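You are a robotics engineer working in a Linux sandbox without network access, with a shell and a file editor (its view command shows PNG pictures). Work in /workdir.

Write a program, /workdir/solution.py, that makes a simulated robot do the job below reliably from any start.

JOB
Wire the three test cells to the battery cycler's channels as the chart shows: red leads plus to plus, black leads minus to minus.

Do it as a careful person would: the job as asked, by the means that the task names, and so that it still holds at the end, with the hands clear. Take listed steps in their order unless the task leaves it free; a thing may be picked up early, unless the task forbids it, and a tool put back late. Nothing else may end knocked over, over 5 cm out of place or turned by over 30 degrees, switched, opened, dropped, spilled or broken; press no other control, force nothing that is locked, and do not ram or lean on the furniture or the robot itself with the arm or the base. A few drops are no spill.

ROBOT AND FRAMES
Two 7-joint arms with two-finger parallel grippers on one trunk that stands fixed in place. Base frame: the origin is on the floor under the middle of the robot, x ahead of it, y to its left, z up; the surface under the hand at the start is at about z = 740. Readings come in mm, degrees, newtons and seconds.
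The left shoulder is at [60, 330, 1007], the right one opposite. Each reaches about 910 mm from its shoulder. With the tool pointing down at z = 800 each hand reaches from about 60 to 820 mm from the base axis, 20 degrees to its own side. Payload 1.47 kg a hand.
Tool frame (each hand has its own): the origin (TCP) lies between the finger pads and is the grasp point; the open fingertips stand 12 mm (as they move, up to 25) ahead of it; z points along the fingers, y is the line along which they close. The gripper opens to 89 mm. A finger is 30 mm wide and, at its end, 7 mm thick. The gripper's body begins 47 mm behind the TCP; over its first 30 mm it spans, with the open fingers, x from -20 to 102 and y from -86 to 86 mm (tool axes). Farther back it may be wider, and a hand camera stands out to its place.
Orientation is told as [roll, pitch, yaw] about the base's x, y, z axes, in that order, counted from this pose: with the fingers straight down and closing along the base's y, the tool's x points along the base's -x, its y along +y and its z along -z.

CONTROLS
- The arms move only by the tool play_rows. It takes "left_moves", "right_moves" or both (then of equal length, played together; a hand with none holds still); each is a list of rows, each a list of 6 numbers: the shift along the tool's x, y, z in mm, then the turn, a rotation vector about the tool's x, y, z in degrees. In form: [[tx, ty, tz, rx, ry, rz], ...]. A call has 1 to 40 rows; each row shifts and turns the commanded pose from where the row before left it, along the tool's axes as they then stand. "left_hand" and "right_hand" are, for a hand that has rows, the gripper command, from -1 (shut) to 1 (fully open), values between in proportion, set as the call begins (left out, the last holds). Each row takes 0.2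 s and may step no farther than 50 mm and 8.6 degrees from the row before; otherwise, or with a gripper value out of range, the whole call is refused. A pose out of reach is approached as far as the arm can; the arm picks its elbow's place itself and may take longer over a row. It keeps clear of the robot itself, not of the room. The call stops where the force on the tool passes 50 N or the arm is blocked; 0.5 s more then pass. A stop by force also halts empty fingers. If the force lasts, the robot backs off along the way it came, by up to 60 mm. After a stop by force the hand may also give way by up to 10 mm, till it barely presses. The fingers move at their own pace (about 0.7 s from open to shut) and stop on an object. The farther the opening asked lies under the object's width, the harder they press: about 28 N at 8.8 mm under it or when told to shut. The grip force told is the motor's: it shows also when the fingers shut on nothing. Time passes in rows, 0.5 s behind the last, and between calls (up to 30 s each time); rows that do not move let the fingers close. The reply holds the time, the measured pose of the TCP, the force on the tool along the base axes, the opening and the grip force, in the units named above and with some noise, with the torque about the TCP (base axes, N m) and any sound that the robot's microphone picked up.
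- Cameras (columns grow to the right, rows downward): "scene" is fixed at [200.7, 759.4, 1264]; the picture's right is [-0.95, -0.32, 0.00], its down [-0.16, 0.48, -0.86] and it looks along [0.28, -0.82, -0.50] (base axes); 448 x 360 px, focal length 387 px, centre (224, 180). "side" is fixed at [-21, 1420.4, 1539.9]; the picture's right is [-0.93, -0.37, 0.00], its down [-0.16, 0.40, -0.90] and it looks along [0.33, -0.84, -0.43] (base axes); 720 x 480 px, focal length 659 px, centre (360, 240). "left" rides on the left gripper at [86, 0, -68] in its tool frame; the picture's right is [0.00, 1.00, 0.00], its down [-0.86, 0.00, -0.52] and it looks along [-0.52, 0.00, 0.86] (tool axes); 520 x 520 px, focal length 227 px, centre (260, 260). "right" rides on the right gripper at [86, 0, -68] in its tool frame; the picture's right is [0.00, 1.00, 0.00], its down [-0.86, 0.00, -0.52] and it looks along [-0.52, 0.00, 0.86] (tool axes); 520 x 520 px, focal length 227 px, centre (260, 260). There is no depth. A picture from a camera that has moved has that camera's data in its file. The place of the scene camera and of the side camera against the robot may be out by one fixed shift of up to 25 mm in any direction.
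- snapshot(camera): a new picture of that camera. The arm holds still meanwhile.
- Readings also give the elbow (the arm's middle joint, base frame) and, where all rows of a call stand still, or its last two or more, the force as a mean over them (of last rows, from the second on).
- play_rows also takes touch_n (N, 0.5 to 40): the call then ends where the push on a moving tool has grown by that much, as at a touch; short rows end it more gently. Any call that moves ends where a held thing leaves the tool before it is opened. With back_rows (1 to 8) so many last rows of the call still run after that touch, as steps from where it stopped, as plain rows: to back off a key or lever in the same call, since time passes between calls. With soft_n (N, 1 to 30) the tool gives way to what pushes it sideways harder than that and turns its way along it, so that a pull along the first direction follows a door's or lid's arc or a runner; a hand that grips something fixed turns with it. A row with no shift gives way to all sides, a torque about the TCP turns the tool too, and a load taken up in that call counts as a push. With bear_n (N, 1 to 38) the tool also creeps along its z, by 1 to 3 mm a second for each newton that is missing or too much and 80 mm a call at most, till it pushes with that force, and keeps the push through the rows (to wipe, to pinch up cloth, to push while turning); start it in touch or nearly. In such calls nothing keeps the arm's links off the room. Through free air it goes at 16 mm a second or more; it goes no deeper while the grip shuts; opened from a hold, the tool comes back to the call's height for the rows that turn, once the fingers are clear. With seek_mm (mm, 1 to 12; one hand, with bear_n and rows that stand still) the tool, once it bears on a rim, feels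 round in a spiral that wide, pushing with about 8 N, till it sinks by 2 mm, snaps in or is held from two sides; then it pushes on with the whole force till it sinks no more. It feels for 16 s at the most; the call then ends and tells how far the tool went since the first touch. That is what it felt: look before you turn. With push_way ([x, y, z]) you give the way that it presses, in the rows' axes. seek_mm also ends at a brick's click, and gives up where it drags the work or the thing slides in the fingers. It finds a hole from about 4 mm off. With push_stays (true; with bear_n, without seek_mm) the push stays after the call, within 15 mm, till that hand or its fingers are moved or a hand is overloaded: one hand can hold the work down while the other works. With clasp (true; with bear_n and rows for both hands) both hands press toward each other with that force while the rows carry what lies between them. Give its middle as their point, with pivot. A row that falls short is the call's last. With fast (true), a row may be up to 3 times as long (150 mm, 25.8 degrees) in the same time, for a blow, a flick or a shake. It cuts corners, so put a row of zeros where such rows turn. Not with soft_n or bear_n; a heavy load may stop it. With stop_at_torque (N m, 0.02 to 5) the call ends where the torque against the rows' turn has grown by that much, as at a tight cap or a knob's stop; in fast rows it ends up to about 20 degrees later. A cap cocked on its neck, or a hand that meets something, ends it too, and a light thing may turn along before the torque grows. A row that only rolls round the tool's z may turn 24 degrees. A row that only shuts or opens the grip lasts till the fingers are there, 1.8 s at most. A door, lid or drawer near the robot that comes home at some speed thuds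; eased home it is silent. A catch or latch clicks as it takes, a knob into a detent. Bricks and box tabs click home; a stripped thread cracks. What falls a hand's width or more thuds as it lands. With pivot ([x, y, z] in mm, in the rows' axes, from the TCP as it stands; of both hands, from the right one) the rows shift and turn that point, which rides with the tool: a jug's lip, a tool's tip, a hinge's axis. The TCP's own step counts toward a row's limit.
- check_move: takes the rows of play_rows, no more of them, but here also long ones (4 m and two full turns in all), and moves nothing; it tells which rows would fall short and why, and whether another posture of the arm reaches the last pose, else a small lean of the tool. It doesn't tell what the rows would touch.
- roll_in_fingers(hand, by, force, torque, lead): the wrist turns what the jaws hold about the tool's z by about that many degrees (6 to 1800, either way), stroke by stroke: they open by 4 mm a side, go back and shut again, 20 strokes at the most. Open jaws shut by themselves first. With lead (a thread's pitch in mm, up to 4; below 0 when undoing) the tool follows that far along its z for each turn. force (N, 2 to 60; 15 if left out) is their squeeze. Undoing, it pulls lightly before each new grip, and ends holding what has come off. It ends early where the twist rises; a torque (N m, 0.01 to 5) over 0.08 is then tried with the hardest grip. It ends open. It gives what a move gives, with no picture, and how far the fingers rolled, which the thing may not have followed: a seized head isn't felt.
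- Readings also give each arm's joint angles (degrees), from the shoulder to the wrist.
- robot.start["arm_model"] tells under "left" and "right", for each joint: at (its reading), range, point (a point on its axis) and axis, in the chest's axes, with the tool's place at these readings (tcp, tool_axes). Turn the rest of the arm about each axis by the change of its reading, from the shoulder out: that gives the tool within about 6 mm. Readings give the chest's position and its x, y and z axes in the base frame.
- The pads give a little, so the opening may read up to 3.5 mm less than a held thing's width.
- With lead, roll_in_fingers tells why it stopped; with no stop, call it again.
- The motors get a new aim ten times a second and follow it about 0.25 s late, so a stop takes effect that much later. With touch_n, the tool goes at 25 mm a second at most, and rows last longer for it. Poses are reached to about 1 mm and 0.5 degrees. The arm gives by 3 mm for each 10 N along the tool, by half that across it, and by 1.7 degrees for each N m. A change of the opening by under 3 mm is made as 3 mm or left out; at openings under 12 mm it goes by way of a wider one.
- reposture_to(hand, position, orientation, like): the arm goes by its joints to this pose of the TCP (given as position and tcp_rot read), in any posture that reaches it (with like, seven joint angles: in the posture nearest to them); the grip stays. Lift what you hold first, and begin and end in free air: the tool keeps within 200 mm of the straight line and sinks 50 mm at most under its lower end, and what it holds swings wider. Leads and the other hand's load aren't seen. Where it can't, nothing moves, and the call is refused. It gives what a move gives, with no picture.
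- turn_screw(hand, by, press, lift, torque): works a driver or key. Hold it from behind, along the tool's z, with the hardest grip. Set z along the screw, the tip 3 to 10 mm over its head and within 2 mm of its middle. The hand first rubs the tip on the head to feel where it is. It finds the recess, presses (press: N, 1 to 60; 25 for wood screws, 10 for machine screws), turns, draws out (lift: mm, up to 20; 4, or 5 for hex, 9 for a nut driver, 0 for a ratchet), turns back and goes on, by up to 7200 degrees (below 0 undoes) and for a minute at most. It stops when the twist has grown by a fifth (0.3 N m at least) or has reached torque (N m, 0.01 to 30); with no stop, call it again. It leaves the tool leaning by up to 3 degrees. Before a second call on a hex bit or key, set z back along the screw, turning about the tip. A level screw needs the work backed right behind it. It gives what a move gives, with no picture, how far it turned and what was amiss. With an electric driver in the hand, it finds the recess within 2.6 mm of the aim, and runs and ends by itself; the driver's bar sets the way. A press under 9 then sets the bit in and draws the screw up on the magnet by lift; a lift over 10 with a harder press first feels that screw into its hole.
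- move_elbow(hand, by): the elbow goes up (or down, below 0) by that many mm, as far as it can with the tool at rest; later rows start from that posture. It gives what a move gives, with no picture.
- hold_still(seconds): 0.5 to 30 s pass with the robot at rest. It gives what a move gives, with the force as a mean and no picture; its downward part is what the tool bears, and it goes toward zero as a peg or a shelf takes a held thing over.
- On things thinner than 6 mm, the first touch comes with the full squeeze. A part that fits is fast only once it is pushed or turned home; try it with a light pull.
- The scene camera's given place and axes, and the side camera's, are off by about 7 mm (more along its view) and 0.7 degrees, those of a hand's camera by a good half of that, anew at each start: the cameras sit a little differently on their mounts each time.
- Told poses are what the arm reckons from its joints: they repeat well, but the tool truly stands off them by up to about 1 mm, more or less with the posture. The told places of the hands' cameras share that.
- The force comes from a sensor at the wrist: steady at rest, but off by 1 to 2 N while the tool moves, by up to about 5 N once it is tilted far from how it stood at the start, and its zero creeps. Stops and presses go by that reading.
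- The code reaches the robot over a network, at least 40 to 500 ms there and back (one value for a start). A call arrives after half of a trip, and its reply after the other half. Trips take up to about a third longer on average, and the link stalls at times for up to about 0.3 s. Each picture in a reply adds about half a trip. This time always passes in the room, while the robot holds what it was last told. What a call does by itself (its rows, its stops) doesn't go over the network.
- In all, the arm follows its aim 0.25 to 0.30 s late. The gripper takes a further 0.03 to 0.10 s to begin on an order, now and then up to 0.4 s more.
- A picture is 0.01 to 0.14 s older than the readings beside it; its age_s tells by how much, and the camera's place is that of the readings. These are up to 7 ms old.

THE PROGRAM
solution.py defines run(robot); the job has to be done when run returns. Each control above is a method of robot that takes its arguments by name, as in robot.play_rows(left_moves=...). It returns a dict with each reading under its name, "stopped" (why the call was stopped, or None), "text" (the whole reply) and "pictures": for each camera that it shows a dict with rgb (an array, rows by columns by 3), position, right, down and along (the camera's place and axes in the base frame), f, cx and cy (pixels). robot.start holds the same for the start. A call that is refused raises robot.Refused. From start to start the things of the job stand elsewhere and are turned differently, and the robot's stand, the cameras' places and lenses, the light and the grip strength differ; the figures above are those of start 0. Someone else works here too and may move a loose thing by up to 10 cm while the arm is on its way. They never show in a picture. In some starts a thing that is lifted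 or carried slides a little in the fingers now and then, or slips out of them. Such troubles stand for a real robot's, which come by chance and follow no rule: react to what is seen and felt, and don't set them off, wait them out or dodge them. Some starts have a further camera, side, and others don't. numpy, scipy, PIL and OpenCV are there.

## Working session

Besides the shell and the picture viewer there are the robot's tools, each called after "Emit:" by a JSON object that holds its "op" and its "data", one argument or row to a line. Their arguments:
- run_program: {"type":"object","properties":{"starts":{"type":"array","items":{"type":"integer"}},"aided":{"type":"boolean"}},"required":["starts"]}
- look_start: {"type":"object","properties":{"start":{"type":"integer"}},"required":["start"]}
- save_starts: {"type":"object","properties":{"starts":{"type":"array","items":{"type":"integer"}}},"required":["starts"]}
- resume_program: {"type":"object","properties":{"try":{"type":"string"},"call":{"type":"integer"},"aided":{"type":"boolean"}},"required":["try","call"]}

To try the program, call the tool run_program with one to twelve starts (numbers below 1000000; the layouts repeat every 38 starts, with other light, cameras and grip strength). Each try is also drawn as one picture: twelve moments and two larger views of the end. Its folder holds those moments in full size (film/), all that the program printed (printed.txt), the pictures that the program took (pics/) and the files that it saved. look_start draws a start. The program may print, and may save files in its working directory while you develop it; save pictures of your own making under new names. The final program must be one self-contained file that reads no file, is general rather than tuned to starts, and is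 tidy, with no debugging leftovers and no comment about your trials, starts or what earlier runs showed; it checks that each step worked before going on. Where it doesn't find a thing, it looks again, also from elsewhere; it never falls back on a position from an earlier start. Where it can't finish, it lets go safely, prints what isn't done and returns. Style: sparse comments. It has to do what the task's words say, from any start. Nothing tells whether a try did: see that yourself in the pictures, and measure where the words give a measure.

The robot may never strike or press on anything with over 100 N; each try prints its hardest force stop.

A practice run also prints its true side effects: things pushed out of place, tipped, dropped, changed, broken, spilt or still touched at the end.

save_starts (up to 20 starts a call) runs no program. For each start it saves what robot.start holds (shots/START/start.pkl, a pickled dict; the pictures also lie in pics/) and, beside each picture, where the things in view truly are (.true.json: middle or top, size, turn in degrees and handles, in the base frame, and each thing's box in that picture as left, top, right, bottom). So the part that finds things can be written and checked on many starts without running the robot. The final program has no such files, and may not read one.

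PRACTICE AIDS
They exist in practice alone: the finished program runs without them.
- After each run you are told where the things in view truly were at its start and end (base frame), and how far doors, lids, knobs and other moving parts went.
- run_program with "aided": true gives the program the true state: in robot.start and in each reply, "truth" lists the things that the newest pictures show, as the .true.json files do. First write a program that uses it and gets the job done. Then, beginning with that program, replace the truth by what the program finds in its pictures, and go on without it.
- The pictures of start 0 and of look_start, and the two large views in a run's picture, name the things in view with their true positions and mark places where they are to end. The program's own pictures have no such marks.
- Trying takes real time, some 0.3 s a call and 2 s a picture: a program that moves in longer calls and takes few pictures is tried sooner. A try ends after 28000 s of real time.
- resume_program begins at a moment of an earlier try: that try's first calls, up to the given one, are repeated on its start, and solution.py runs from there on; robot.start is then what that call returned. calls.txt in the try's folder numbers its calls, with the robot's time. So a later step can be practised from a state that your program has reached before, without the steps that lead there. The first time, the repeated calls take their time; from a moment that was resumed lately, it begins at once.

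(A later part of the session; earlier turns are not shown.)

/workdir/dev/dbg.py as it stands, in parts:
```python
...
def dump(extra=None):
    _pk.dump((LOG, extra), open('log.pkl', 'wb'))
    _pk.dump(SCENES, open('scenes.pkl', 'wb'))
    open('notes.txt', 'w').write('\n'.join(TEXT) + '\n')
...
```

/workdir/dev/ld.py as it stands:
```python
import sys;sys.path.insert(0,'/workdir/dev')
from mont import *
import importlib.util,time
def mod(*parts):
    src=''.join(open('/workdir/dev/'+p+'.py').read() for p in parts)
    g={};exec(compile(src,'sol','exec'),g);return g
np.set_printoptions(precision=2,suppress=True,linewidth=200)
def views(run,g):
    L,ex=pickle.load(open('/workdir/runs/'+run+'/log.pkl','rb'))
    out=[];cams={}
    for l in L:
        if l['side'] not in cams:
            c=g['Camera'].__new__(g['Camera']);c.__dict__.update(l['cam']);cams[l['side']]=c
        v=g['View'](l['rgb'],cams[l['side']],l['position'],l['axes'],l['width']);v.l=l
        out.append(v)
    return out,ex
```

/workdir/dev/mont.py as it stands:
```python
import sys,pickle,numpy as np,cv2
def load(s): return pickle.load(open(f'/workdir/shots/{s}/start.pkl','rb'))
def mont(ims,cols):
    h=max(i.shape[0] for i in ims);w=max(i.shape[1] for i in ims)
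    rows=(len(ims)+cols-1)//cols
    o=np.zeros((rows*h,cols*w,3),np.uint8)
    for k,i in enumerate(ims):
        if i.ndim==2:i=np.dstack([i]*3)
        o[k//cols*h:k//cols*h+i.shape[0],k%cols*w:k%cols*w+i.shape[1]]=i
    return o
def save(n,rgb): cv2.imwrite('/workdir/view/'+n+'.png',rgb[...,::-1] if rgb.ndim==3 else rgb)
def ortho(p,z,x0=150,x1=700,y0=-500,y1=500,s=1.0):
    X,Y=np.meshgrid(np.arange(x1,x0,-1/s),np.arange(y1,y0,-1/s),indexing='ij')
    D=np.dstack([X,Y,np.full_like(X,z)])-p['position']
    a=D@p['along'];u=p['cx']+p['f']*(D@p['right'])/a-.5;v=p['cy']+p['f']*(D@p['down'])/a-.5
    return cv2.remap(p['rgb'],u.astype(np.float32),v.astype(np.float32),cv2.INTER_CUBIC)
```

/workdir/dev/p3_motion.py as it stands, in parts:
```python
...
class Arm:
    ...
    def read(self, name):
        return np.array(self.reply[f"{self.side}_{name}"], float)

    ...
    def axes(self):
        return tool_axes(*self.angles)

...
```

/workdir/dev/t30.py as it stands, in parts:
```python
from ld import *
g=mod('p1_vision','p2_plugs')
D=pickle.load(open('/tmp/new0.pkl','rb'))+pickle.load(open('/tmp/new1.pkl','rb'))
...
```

```bash
cd /workdir/dev && cat crop.py; cat > t31.py <<'E'
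from ld import *
g=mod('p1_vision')
V,ex=views(sys.argv[1],g)
ims=[]
for i in map(int,sys.argv[2:]):
    im=cv2.resize(V[i].rgb.astype(np.uint8)[130:300,200:320],None,fx=2,fy=2,interpolation=cv2.INTER_CUBIC)
    cv2.putText(im,str(i),(2,14),0,.5,(255,255,0),1);ims.append(im)
save('a',mont(ims,6))
E
python3 t31.py 019_start9 31 32 34 37 50 51 53 54 56 57 80 81 83 84 86 87 92 95
```

```text
import sys;sys.path.insert(0,'/workdir/dev')
from mont import *
# crop.py run cols scale x0 y0 x1 y1 idx...
L,ex=pickle.load(open('/workdir/runs/'+sys.argv[1]+'/log.pkl','rb'))
cols=int(sys.argv[2]);sc=float(sys.argv[3]);x0,y0,x1,y1=map(int,sys.argv[4:8])
idx=[]
for a in sys.argv[8:]:
    if '-' in a: idx+=range(int(a.split('-')[0]),min(len(L),int(a.split('-')[1])+1))
    else: idx.append(int(a))
ims=[]
for i in idx:
    im=cv2.resize(L[i]['rgb'][y0:y1,x0:x1][::-1,::-1],None,fx=sc,fy=sc,interpolation=cv2.INTER_CUBIC if sc>1 else cv2.INTER_AREA)
    cv2.putText(im,f"{i} {L[i]['side'][0]} {L[i].get('tag','')}",(4,16),0,.55,(255,255,0),2)
    ims.append(im)
save('a',mont(ims,cols))
```

View /workdir/view/a.png

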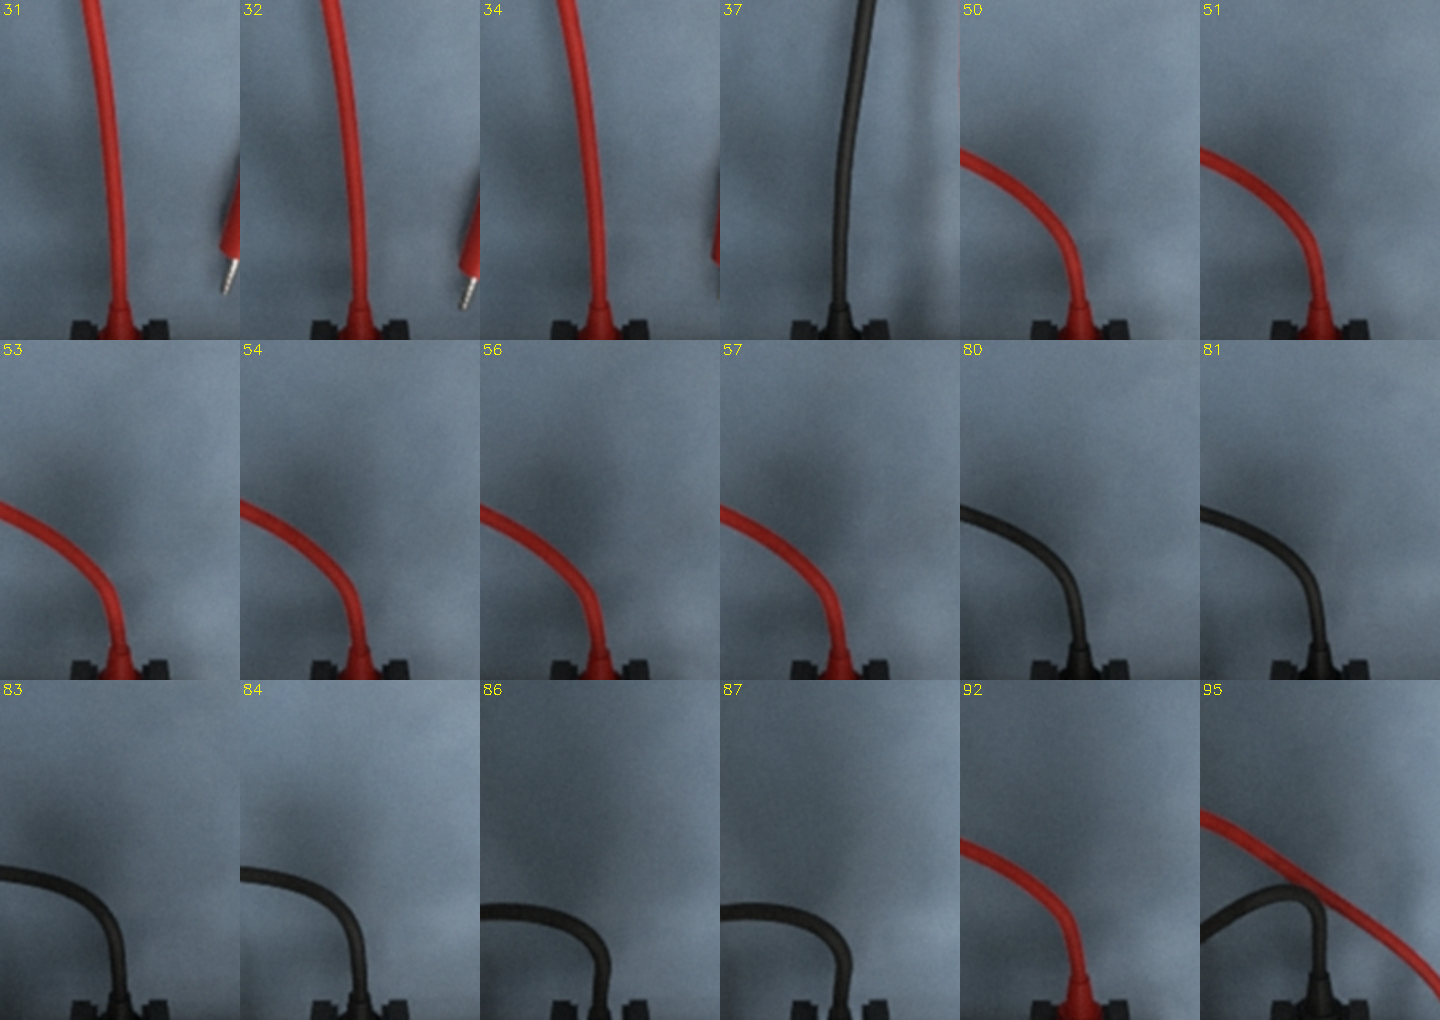

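```bash
cd /workdir/dev && sed -i 's/\[130:300,200:320\],None,fx=2,fy=2/[275:405,220:300],None,fx=3,fy=3/' t31.py && python3 t31.py 019_start9 31 34 37 50 53 56 80 83 86 87 92 95; python3 - <<'E'
from ld import *
g=mod('p1_vision')
V,ex=views('019_start9',g)
for i in (31,32,34,37,40,50,51,53,54,56,57,80,81,83,84,86,87,92,95):
    v=V[i]
    T=[x for x in v.l['truth'] if 'banana' in x['name']]
    T.sort(key=lambda x:np.linalg.norm(np.array(x['centre'])-v.position))
    x=T[0]; print(i,v.position,(np.array(x['centre'])-v.position)@v.axes,x['yaw'],x['tilt'],round(g['yaw_of'](-v.axes[:,0]),1))
E
```

```text
31 [509.4 235.2 809. ] [-8.68 -0.78 19.98] -93.0 90 -2.8
32 [503.8 235.6 808.6] [-9.16 -1.08 19.65] -93.0 90 -2.8
34 [510.1 235.  808.4] [-7.94 -0.48 19.4 ] -93.0 90 -2.8
37 [509.2 197.1 808.9] [-8.84 -0.69 18.9 ] -93.0 90 -2.9
40 [517.1  49.7 809.8] [-7.82 -1.08 19.82] -87.0 90 3.0
50 [513.7 310.9 808.9] [-9.19 -0.49 19.96] -93.0 90 -2.5
51 [508.6 310.7 809.4] [-8.39 -0.29 19.41] -93.0 90 -3.0
53 [513.6 311.8 809.5] [-8.43 -0.47 19.5 ] -92.0 86 -2.5
54 [508.4 310.6 809.3] [-8.69 -0.22 19.27] -92.0 86 -2.5
56 [514.1 310.3 809.5] [-8.92 -0.85 19.52] -92.0 85 -2.7
57 [508.6 310.6 809.4] [-9.28 -0.09 19.47] -92.0 85 -2.9
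80 [511.9 273.2 809.3] [-9.22 -0.81 20.27] -93.0 90 -2.7
81 [506.3 273.5 808.7] [-9.79 -0.9  19.69] -93.0 90 -2.7
83 [513.1 272.1 809.3] [-7.91 -0.73 18.31] -102.0 83 -2.9
84 [506.7 273.6 809.9] [-8.26 -0.12 17.93] -102.0 83 -2.9
86 [508.8 274.6 808.9] [-9.26 -1.24 16.9 ] -102.0 77 -2.4
87 [506.1 273.1 807.6] [-8.85 -0.71 16.65] -102.0 78 -2.7
92 [516.3 311.3 810.6] [-7.75 -1.03 20.59] -93.0 90 -2.8
95 [511.2 273.2 807.8] [-5.92 -0.84 20.78] -92.0 90 -2.5
```

View /workdir/view/a.png

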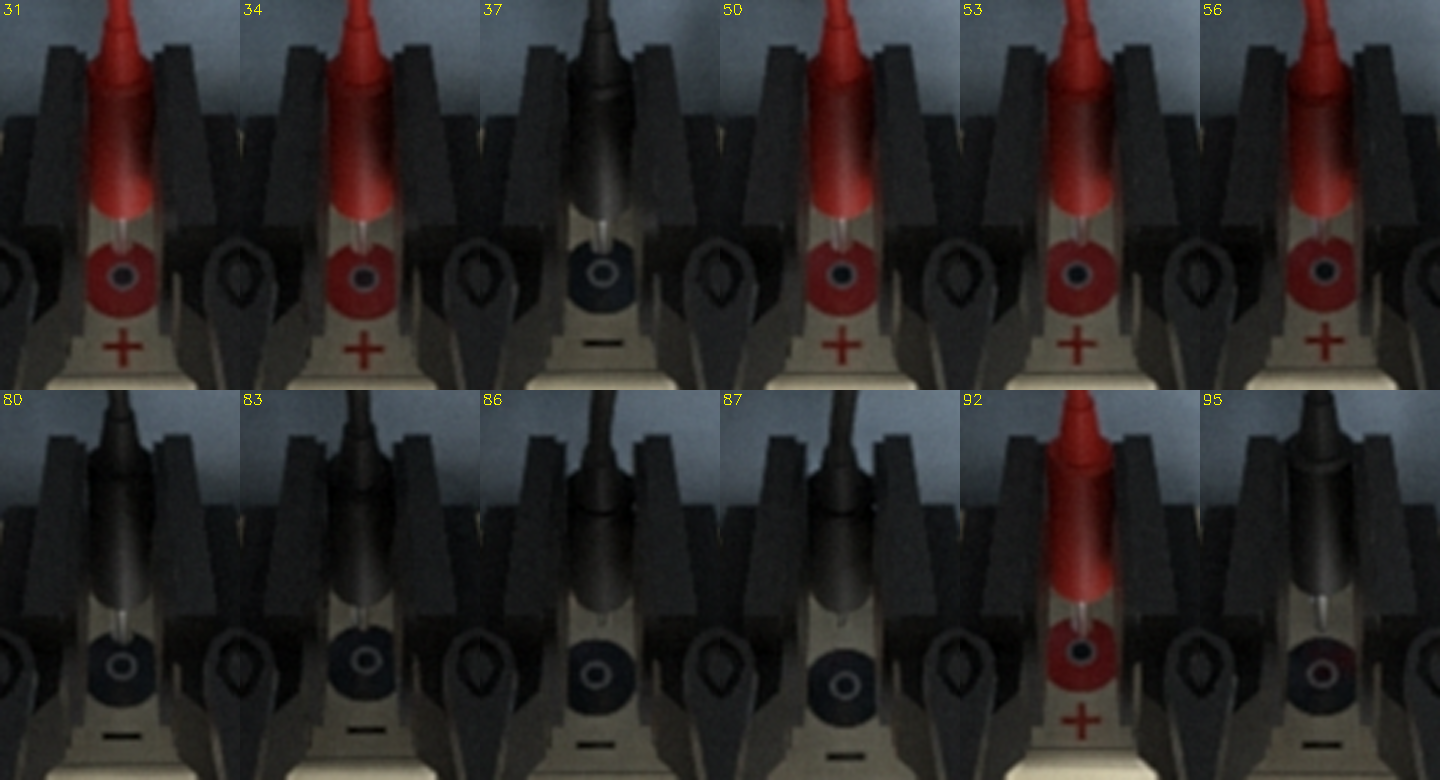

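```bash
cd /workdir/dev && grep -l "seek_mm" *.py; sed -n 25,31p ../runs/019_start9/notes.txt | cut -c1-400; python3 - <<'E'
from ld import *
g=mod('p1_vision')
V,ex=views('019_start9',g); print(ex)
for i,c in ((49,(450,9)),(52,(450,9)),(55,(450,9)),(79,(285,-288)),(82,(285,-288)),(85,(285,-288))):
    v=V[i]
    T=[x for x in v.l['truth'] if 'banana' in x['name']]
    T.sort(key=lambda x:np.linalg.norm(np.array(x['centre'][:2])-c))
    x=T[0]; print(i,v.l['tag'],x['name'],x['centre'],x['yaw'],x['tilt'])
E
python3 crop.py 019_start9 3 1.0 60 60 460 400 49 52 55 79 82 85
```

```text
e8.py
[pic 18 right calibrate_camera t=96]
[pic 19 right calibrate_camera t=101]
[pic 20 right survey t=106]
[pic 21 right survey t=110]
[pic 22 right survey t=114]
[pic 23 right survey t=118]
[('A', '3'), ('B', '1'), ('D', '4')] [558.3 252.1 788.8  -2.7] [568.7 -42.3 789.8   3. ] [ 597.8 -338.1  789.8    1. ] [ 1.4 -4.7 -6.3 -0.1 -0.3  0.5] [ 0.5  0.2 -0.8 -0.4 -0.1 -0.1]
[array([558.61, 251.84, 788.83,  -2.66]), array([569.09, -42.37, 789.84,   3.03]), array([ 598.3 , -338.02,  789.79,    0.96])]
49 hover red banana plug [455.0, 9.0, 747.0] -85.0 90
52 hover red banana plug [453.0, 10.0, 747.0] -85.0 86
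55 hover red banana plug [453.0, 10.0, 748.0] -85.0 85
79 hover black banana plug [288.0, -292.0, 747.0] -145.0 90
82 hover black banana plug [286.0, -296.0, 748.0] -155.0 82
85 hover black banana plug [295.0, -304.0, 749.0] 153.0 75
```

View /workdir/view/a.png

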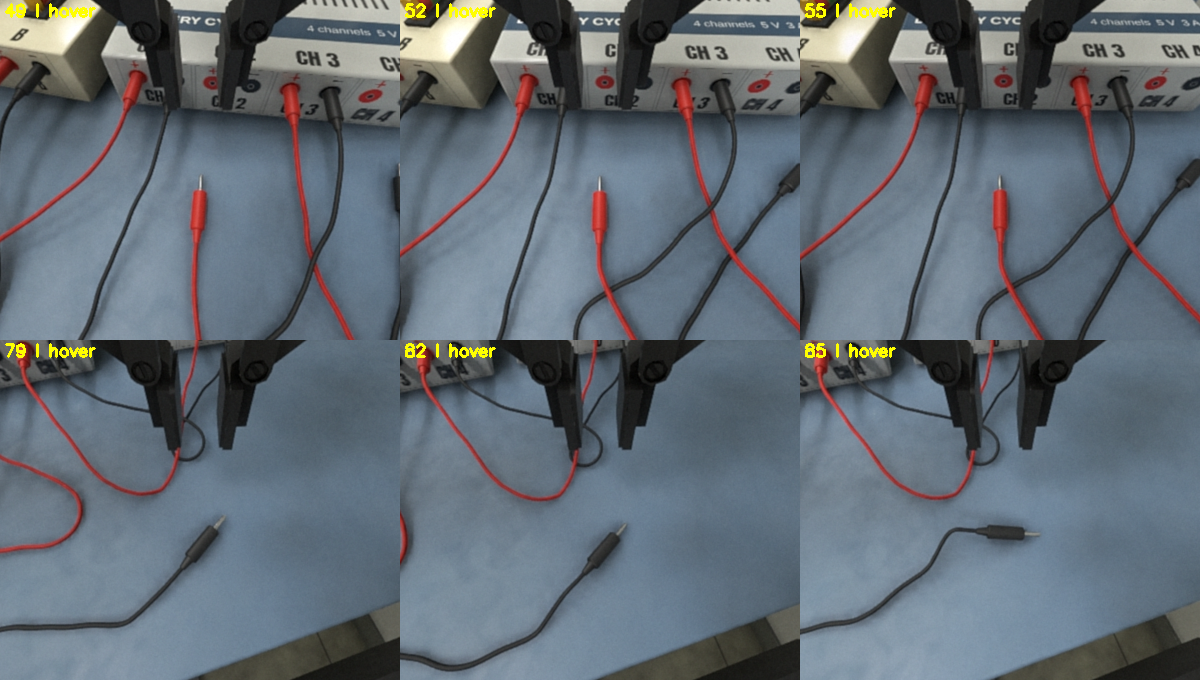

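```bash
cd /workdir/dev && grep -n -B12 -A8 "seek_mm" e8.py | cut -c1-220 | head -60; ls ../runs | tr '\n' ' ' | cut -c1-900; cat > t32.py <<'E'
from ld import *
import glob,re
R=[]
num=lambda s:np.array([float(x) for x in re.findall(r'-?\d+\.?\d*',s)])
for r in sorted(glob.glob('/workdir/runs/01[789]_*')):
    L=open(r+'/notes.txt').read().split('\n')
    hd=[l for l in L if l.startswith("[('A'")][0]
    P=[num(x) for x in re.findall(r'\[([^\]]*)\]',hd)[1:4]]
    for k,l in enumerate(L):
        if l.startswith('====='): name=l.split('-> ')[1]; pi=1 if name.startswith('CH') else 0 if name[5] in 'AB' else 2
        if l.startswith('held'): a=re.findall(r'\[([^\]]*)\]',l); F0=num(a[2]); hz=num(a[0])[2]
        if l.startswith('bore'): tip=num(l.split('tip')[1]); b=num(l.split('tip')[0])
        if l.startswith('in ') and L[k-1].startswith('bore'):
            a=re.findall(r'\[([^\]]*)\]',l); F=num(a[2])-F0; w=l.split()
            R.append((r.split('/')[-1],w[3],pi,P[pi][2]-790,float(w[1]),F[0],F[1],F[2],num(a[0])[2]-tip[2]-790,hz-766.2,name[:8]))
pickle.dump(R,open('/tmp/ins.pkl','wb'))
for arm in 'lr':
  for pi in range(3):
    A=np.array([x[3:10] for x in R if x[1]==arm and x[2]==pi])
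    if len(A)<5: continue
    ok=A[:,1]>5.5
    print(arm,pi,len(A),'miss',(~ok).sum(),'dz',A[:,0].mean().round(2),A[:,0].std().round(2),'F',A[ok,2:5].mean(0),A[ok,2:5].std(0),'Fz~dz',np.polyfit(A[ok,0],A[ok,4],1),'Fz~hz',np.polyfit(A[ok,6],A[ok,4],1))
for x in R:
    if x[4]<5.5: print(x[0],x[1],x[10],'dz %.1f depth %.1f hz %.1f'%(x[3],x[4],x[9]))
E
python3 t32.py
```

```text
24-    arm.rise(CARRY_Z)
25-    arm.move(at_height(tool_at(-22, -26), CARRY_Z), down(panel.yaw))
26-    note(refit(panel, arm.look(), range(8)))
27-    arm.move(at_height(tool_at(-14), CARRY_Z), down(panel.yaw))
28-    arm.move(tool_at(-8))
29-    for mode, r, u in [('soft', 0, 0), ('soft', 2, 0), ('soft', 0, -2), ('soft', 0, 2), ('soft', -2.7, 0), ('seek', 0, 0), ('seek', 2, 0), ('seek', 0, -2), ('seek', 0, 2), ('seek', -3.5, 0), ('seek', 0, -3.5), ('seek'
30-        arm.move(tool_at(-5, r, u), down(panel.yaw)); arm.settle(tool_at(-5, r, u), down(panel.yaw))
31-        arm.look()
32-        note('=====', mode, r, u, where(), arm.reply['time_s'])
33-        if mode == 'soft':
34-            arm.move(tool_at(9, r, u), down(panel.yaw), step=2.0, soft_n=1.5)
35-        else:
36:            arm.reply = robot.play_rows(left_moves=[[0] * 6] * 2, bear_n=12 if mode == 'seek' else 22, seek_mm=5, push_way=[-1, 0, 0])
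37-        arm.relax()
38-        say(arm, where())
39-        if mode == 'full': break
40-        arm.move(arm.aim - 22 * heading(panel.yaw), step=6)
41-    arm.force(); say(arm, where())
42-    arm.look()
43-    arm.grip(22); arm.rise(900); arm.look()
002_start0 003_start0 003_start1 003_start5 004_start0 005_start0 006_start0 007_start10 007_start11 007_start12 007_start14 007_start15 007_start17 007_start19 007_start2 007_start4 007_start8 008_start0 009_start0 010_start0 011_start1 012_start0 013_start2 013_start3 014_start0 014_start1 014_start2 014_start3 014_start4 014_start5 015_start2 015_start3 016_start17 017_start10 017_start17 017_start18 017_start2 017_start3 017_start4 017_start6 017_start7 017_start8 017_start9 018_start0 018_start1 018_start11 018_start12 018_start13 018_start14 018_start15 018_start16 018_start19 018_start3 018_start5 018_start7 019_start10 019_start17 019_start18 019_start2 019_start4 019_start45 019_start51 019_start54 019_start6 019_start7 019_start8 019_start9 
l 0 145 miss 11 dz -0.16 0.48 F [-4.94  0.31  0.41] [0.96 0.76 1.26] Fz~dz [-1.39  0.29] Fz~hz [-0.39  0.43]
l 1 84 miss 0 dz -0.16 0.3 F [-4.24  0.84 -0.02] [1.75 2.97 2.04] Fz~dz [-1.7 -0.3] Fz~hz [-1.43  0.09]
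r 1 122 miss 1 dz -0.14 0.27 F [-4.49 -1.01  0.33] [1.2  0.8  1.26] Fz~dz [-2.15  0.03] Fz~hz [0.52 0.31]
r 2 71 miss 3 dz -0.01 0.31 F [-4.12  0.26 -0.27] [1.08 0.68 1.32] Fz~dz [-2.98 -0.32] Fz~hz [ 0.1  -0.26]
017_start7 l cell A - dz 0.0 depth 3.1 hz -0.4
018_start13 r cell D + dz 0.5 depth 3.0 hz 0.3
018_start14 l cell B - dz -0.7 depth 1.5 hz -0.3
019_start10 r cell D + dz 0.4 depth 5.0 hz -0.3
019_start51 r CH 3 + 3 dz 0.2 depth 1.0 hz 1.1
019_start51 r cell D + dz -0.1 depth 1.4 hz 0.3
019_start9 l cell B + dz -1.2 depth 2.1 hz -0.3
019_start9 l cell B + dz -1.2 depth 4.8 hz -0.8
019_start9 l cell A + dz -1.2 depth 1.2 hz -0.3
019_start9 l cell A + dz -1.2 depth 0.8 hz 0.1
019_start9 l cell A + dz -1.2 depth 1.4 hz 0.7
019_start9 l cell A - dz -1.2 depth 1.2 hz -0.3
019_start9 l cell A - dz -1.2 depth 0.8 hz -0.2
019_start9 l cell A - dz -1.2 depth 1.8 hz -0.6
```

```bash
cd /workdir && grep -l "seek" runs/*/printed.txt runs/*/notes.txt 2>/dev/null; for f in $(grep -l "===== seek" runs/*/printed.txt runs/*/notes.txt 2>/dev/null | head -1); do grep -A1 "=====" $f | cut -c1-420 | grep -v "^--" | head -40; done; cd dev; cat > t33.py <<'E'
from ld import *
import glob,re
g=mod('p1_vision')
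for r in sorted(glob.glob('/workdir/runs/01[789]_*')):
    run=r.split('/')[-1]
    L=open(r+'/notes.txt').read().split('\n')
    if not any('go home' in l for l in L) or run=='019_start9': continue
    V,ex=views(run,g)
    for k,l in enumerate(L):
        if 'go home' in l:
            j=max(j for j in range(k) if L[j].startswith('bore')); i=int(L[j-1].split()[1]); v=V[i]
            T=[x for x in v.l['truth'] if 'banana' in x['name']]
            T.sort(key=lambda x:np.linalg.norm(np.array(x['centre'])-v.position))
            x=T[0]; print(run,i,l[-10:],(np.array(x['centre'])-v.position)@v.axes,'tilt',x['tilt'],L[j],[' '.join(m.split()[:3]) for m in L[j+1:k-1]])
E
python3 t33.py
```

```text
runs/014_start0/printed.txt
runs/014_start1/printed.txt
runs/014_start2/printed.txt
runs/014_start3/printed.txt
runs/014_start4/printed.txt
runs/014_start5/printed.txt
runs/013_start2/notes.txt
runs/013_start3/notes.txt
===== soft 0 0 depth -4.4 right 0.2 up 0.2 54.1
depth 7.8 right 0.1 up -0.1 56.7 l [583.5, 241.8, 810.2] [0.0, -0.1, -0.4] F [-5.1, -0.1, 0.7] M [0.03, 0.03, 0.0] w 12.9 27.7 
===== soft 2 0 depth -4.9 right 2.1 up -0.5 61.4
depth 7.9 right 0.1 up -0.2 63.9 l [583.8, 241.6, 810.4] [0.0, 0.4, -0.1] F [-5.0, 1.8, 0.9] M [0.06, 0.02, 0.07] w 12.9 27.9 
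===== soft 0 -2 depth -4.9 right 0.7 up -1.8 69.9
depth 3.4 right -0.2 up -1.2 72.4 l [579.3, 242.0, 809.6] [-0.1, 0.6, -0.1] F [-19.6, -0.7, 5.4] M [0.0, 0.18, -0.02] w 12.9 27.5 
===== soft 0 2 depth -4.7 right 0.2 up 2.0 78.1
depth 7.9 right 0.2 up 0.1 80.6 l [583.8, 241.8, 810.8] [0.0, 0.5, -0.5] F [-4.8, 0.3, -2.1] M [0.04, 0.15, 0.01] w 12.9 27.5 
===== soft -2.7 0 depth -5.2 right -2.8 up -0.7 86.3
depth 2.0 right -2.8 up -0.9 88.8 l [578.1, 244.5, 810.1] [0.0, 1.0, -0.1] F [-19.3, -0.8, 5.0] M [0.01, 0.21, -0.03] w 12.9 27.4 
===== seek 0 0 depth -5.4 right 0.1 up -0.8 93.6
depth 14.8 right 0.1 up 0.1 98.6 l [590.9, 242.0, 811.1] [0.0, 1.0, -0.7] F [-1.4, 0.3, 0.4] M [0.04, 0.01, 0.01] w 12.9 27.7 stopped in row 2 (left hand): it sank and bears again, or is held from two sides; the commanded pose is now the measured one the left tool went since the first touch: [7.2, 0.0, 0.4] stopped in row 2 (left hand): it sank and bears again, or is held from two sides; the commanded pose is now the
===== seek 2 0 depth -5.3 right 2.1 up 0.3 102.4
depth 14.6 right 0.1 up -0.1 107.5 l [590.8, 241.3, 811.2] [0.3, 1.4, 0.2] F [-0.5, 0.6, -0.2] M [0.02, -0.04, 0.0] w 12.9 28.1 stopped in row 2 (left hand): it sank and bears again, or is held from two sides; the commanded pose is now the measured one the left tool went since the first touch: [7.1, -0.1, 0.7] stopped in row 2 (left hand): it sank and bears again, or is held from two sides; the commanded pose is now 
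===== seek 0 -2 depth -4.6 right -0.3 up -1.3 113.1
depth 14.6 right 0.1 up 0.2 118.5 l [590.6, 242.1, 811.1] [-0.4, 0.8, -0.6] F [-0.5, -0.6, -0.5] M [0.05, -0.03, -0.01] w 12.9 28.0 stopped in row 2 (left hand): it sank and bears again, or is held from two sides; the commanded pose is now the measured one the left tool went since the first touch: [12.5, 0.2, 2.3] stopped in row 2 (left hand): it sank and bears again, or is held from two sides; the commanded pose is 
===== seek 0 2 depth -4.7 right 0.1 up 1.3 122.2
depth 13.8 right 0.0 up -0.1 127.0 l [590.2, 241.9, 811.5] [-0.1, 1.9, -0.4] F [-1.9, -0.3, -0.7] M [0.02, -0.04, -0.03] w 12.9 28.7 stopped in row 2 (left hand): it sank and bears again, or is held from two sides; the commanded pose is now the measured one the left tool went since the first touch: [6.3, 0.2, 0.5] stopped in row 2 (left hand): it sank and bears again, or is held from two sides; the commanded pose is 
===== seek -3.5 0 depth -4.8 right -3.5 up -0.3 131.0
depth 13.0 right 0.2 up 0.7 138.2 l [589.2, 241.3, 811.9] [0.2, 1.3, 0.0] F [-0.5, 0.6, -0.2] M [0.03, -0.07, 0.0] w 12.9 27.9 stopped in row 2 (left hand): it sank and bears again, or is held from two sides; the commanded pose is now the measured one the left tool went since the first touch: [11.5, -4.1, 1.5] stopped in row 2 (left hand): it sank and bears again, or is held from two sides; the commanded pose is now 
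===== seek 0 -3.5 depth -4.8 right -0.3 up -3.7 141.9
depth 11.7 right 0.2 up 1.0 151.4 l [588.0, 241.4, 812.4] [0.3, 1.6, -0.1] F [-1.8, 0.5, -1.1] M [0.03, -0.05, 0.0] w 12.9 28.3 stopped in row 2 (left hand): it sank and bears again, or is held from two sides; the commanded pose is now the measured one the left tool went since the first touch: [10.2, -0.2, 5.8] stopped in row 2 (left hand): it sank and bears again, or is held from two sides; the commanded pose is now
===== seek 3 3 depth -4.5 right 2.7 up 2.5 155.2
depth 10.4 right -0.0 up 0.9 162.0 l [587.0, 241.5, 812.8] [0.2, 2.3, 0.1] F [-1.7, 0.1, -1.0] M [0.03, -0.05, 0.01] w 12.9 27.6 stopped in row 2 (left hand): it sank and bears again, or is held from two sides; the commanded pose is now the measured one the left tool went since the first touch: [9.3, 2.9, 0.1] stopped in row 2 (left hand): it sank and bears again, or is held from two sides; the commanded pose is now 
===== full 1.5 -1.5 depth -5.3 right 1.4 up -1.1 165.7
depth 11.2 right 0.1 up 0.9 172.0 l [587.6, 241.6, 812.5] [0.0, 1.9, -0.1] F [-1.5, 0.8, -0.8] M [0.03, -0.09, -0.01] w 12.9 27.9 stopped in row 2 (left hand): it sank and bears again, or is held from two sides; the commanded pose is now the measured one the left tool went since the first touch: [10.3, 1.2, 3.4] stopped in row 2 (left hand): it sank and bears again, or is held from two sides; the commanded pose is no
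017_start17 54  in CH 3 + [-5.3  -0.02 19.4 ] tilt 95 bore [0.  0.3 0. ] tip [-38.5   0.   19.1] ['in 6.7 572.2', 'push 24 11.9']
017_start7 41 n cell A - [-6.98 -0.35 18.99] tilt 86 bore [0.1 0.1 0. ] tip [-39.4   0.   19.3] ['in 3.1 374.7']
018_start13 60 n cell D + [-6.54 -1.05 17.41] tilt 76 bore [-0.4  0.1 -0. ] tip [-39.1   0.   20. ] ['in 3.0 657.2']
018_start14 52 n cell B - [-6.62 -0.4  20.13] tilt 99 bore [ 0.4 -0.4  0. ] tip [-38.5   0.   19.4] ['in 1.5 421.1']
018_start15 43  in CH 1 + [-9.86  0.8  18.8 ] tilt 93 bore [ 0.1 -0.2  0. ] tip [-39.5   0.   20.3] ['in 7.3 348.2', 'push 24 13.1']
018_start3 42 n cell B - [-5.8   0.14 20.1 ] tilt 97 bore [ 0.2 -0.5  0. ] tip [-37.9   0.   20.2] ['in 5.5 301.2', 'push 24 9.4']
019_start10 59 n cell D + [-5.88  0.12 20.41] tilt 97 bore [0.2 0.1 0. ] tip [-39.4   0.   19.4] ['in 5.0 631.0', 'push 24 10.7']
019_start51 38  in CH 3 + [-5.76  0.11 20.11] tilt 95 bore [ 1.5 -0.2  0. ] tip [-38.2   0.   20.8] ['in 1.0 361.4']
019_start51 63 n cell D + [-5.91  0.72 17.29] tilt 76 bore [-0.4  0.1 -0. ] tip [-37.8   0.   20. ] ['in 1.4 790.8']
```

```bash
cd /workdir && sed -n 60,68p runs/019_start4/notes.txt | cut -c1-520; grep -n " 23[5-9]\.\| 24[0-2]\." runs/019_start4/calls.txt | cut -c1-300; cd dev; python3 - <<'E'
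from ld import *
S=pickle.load(open('/workdir/runs/019_start4/scenes.pkl','rb'))
save('a',mont([cv2.resize(s,None,fx=1.5,fy=1.5) for s in S],4))
E
grep -h "^down" ../runs/01[789]_*/notes.txt | awk '{print ($0 ~ /w 14\.|w 13\./) ? "cord":"barrel", ($0 ~ /stopped in/)?"stopped":"free"}' | sort | uniq -c
```

```text
[pic 33 right hover t=218]
===== red [435.2  -1.1 746.5] -> CH 3 + 218.5
[pic 34 right hover t=223]
at red [435.6  -1.1 746.5] 11.7 blocked 325.6 55.9
home 228.4 r [540.1, -399.8, 959.5] [0.0, -0.1, -39.9] F [0.6, 0.1, -0.3] M [-0.02, 0.09, 0.02] w 20.4 0.1
[pic 35 right hover t=233]
SHIFT red [435.6  -1.1 746.5] 11.7 hold [375.1 -14.4 746.5] 14.7 14.0 62.0 0.0 goal [275.1 -14.4 746.5] 0.0 75.6 after [336.9  -9.3 746.5]
down 240.4 r [374.4, -15.2, 766.1] [0.0, 0.0, 14.8] F [0.8, -0.3, -0.3] M [0.03, 0.1, 0.01] w 14.5 0.1 stops so far: 1, the hardest at 50 N stopped in row 2 (right hand): the force on the tool passed its limit at 50 N (the readings are from after the stop); the commanded pose is now the me
held 241.6 r [374.4, -15.1, 766.2] [0.0, 0.0, 14.8] F [0.8, 0.1, -0.2] M [-0.02, 0.11, 0.02] w 3.6 25.0 stops so far: 1, the hardest at 50 N
152:152 235.3 s check_move
153:153 236.8 s play_rows
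154:154 240.4 s play_rows
155:155 241.6 s play_rows
156:156 242.7 s play_rows
    463 barrel free
     32 barrel stopped
     19 cord free
     12 cord stopped
```

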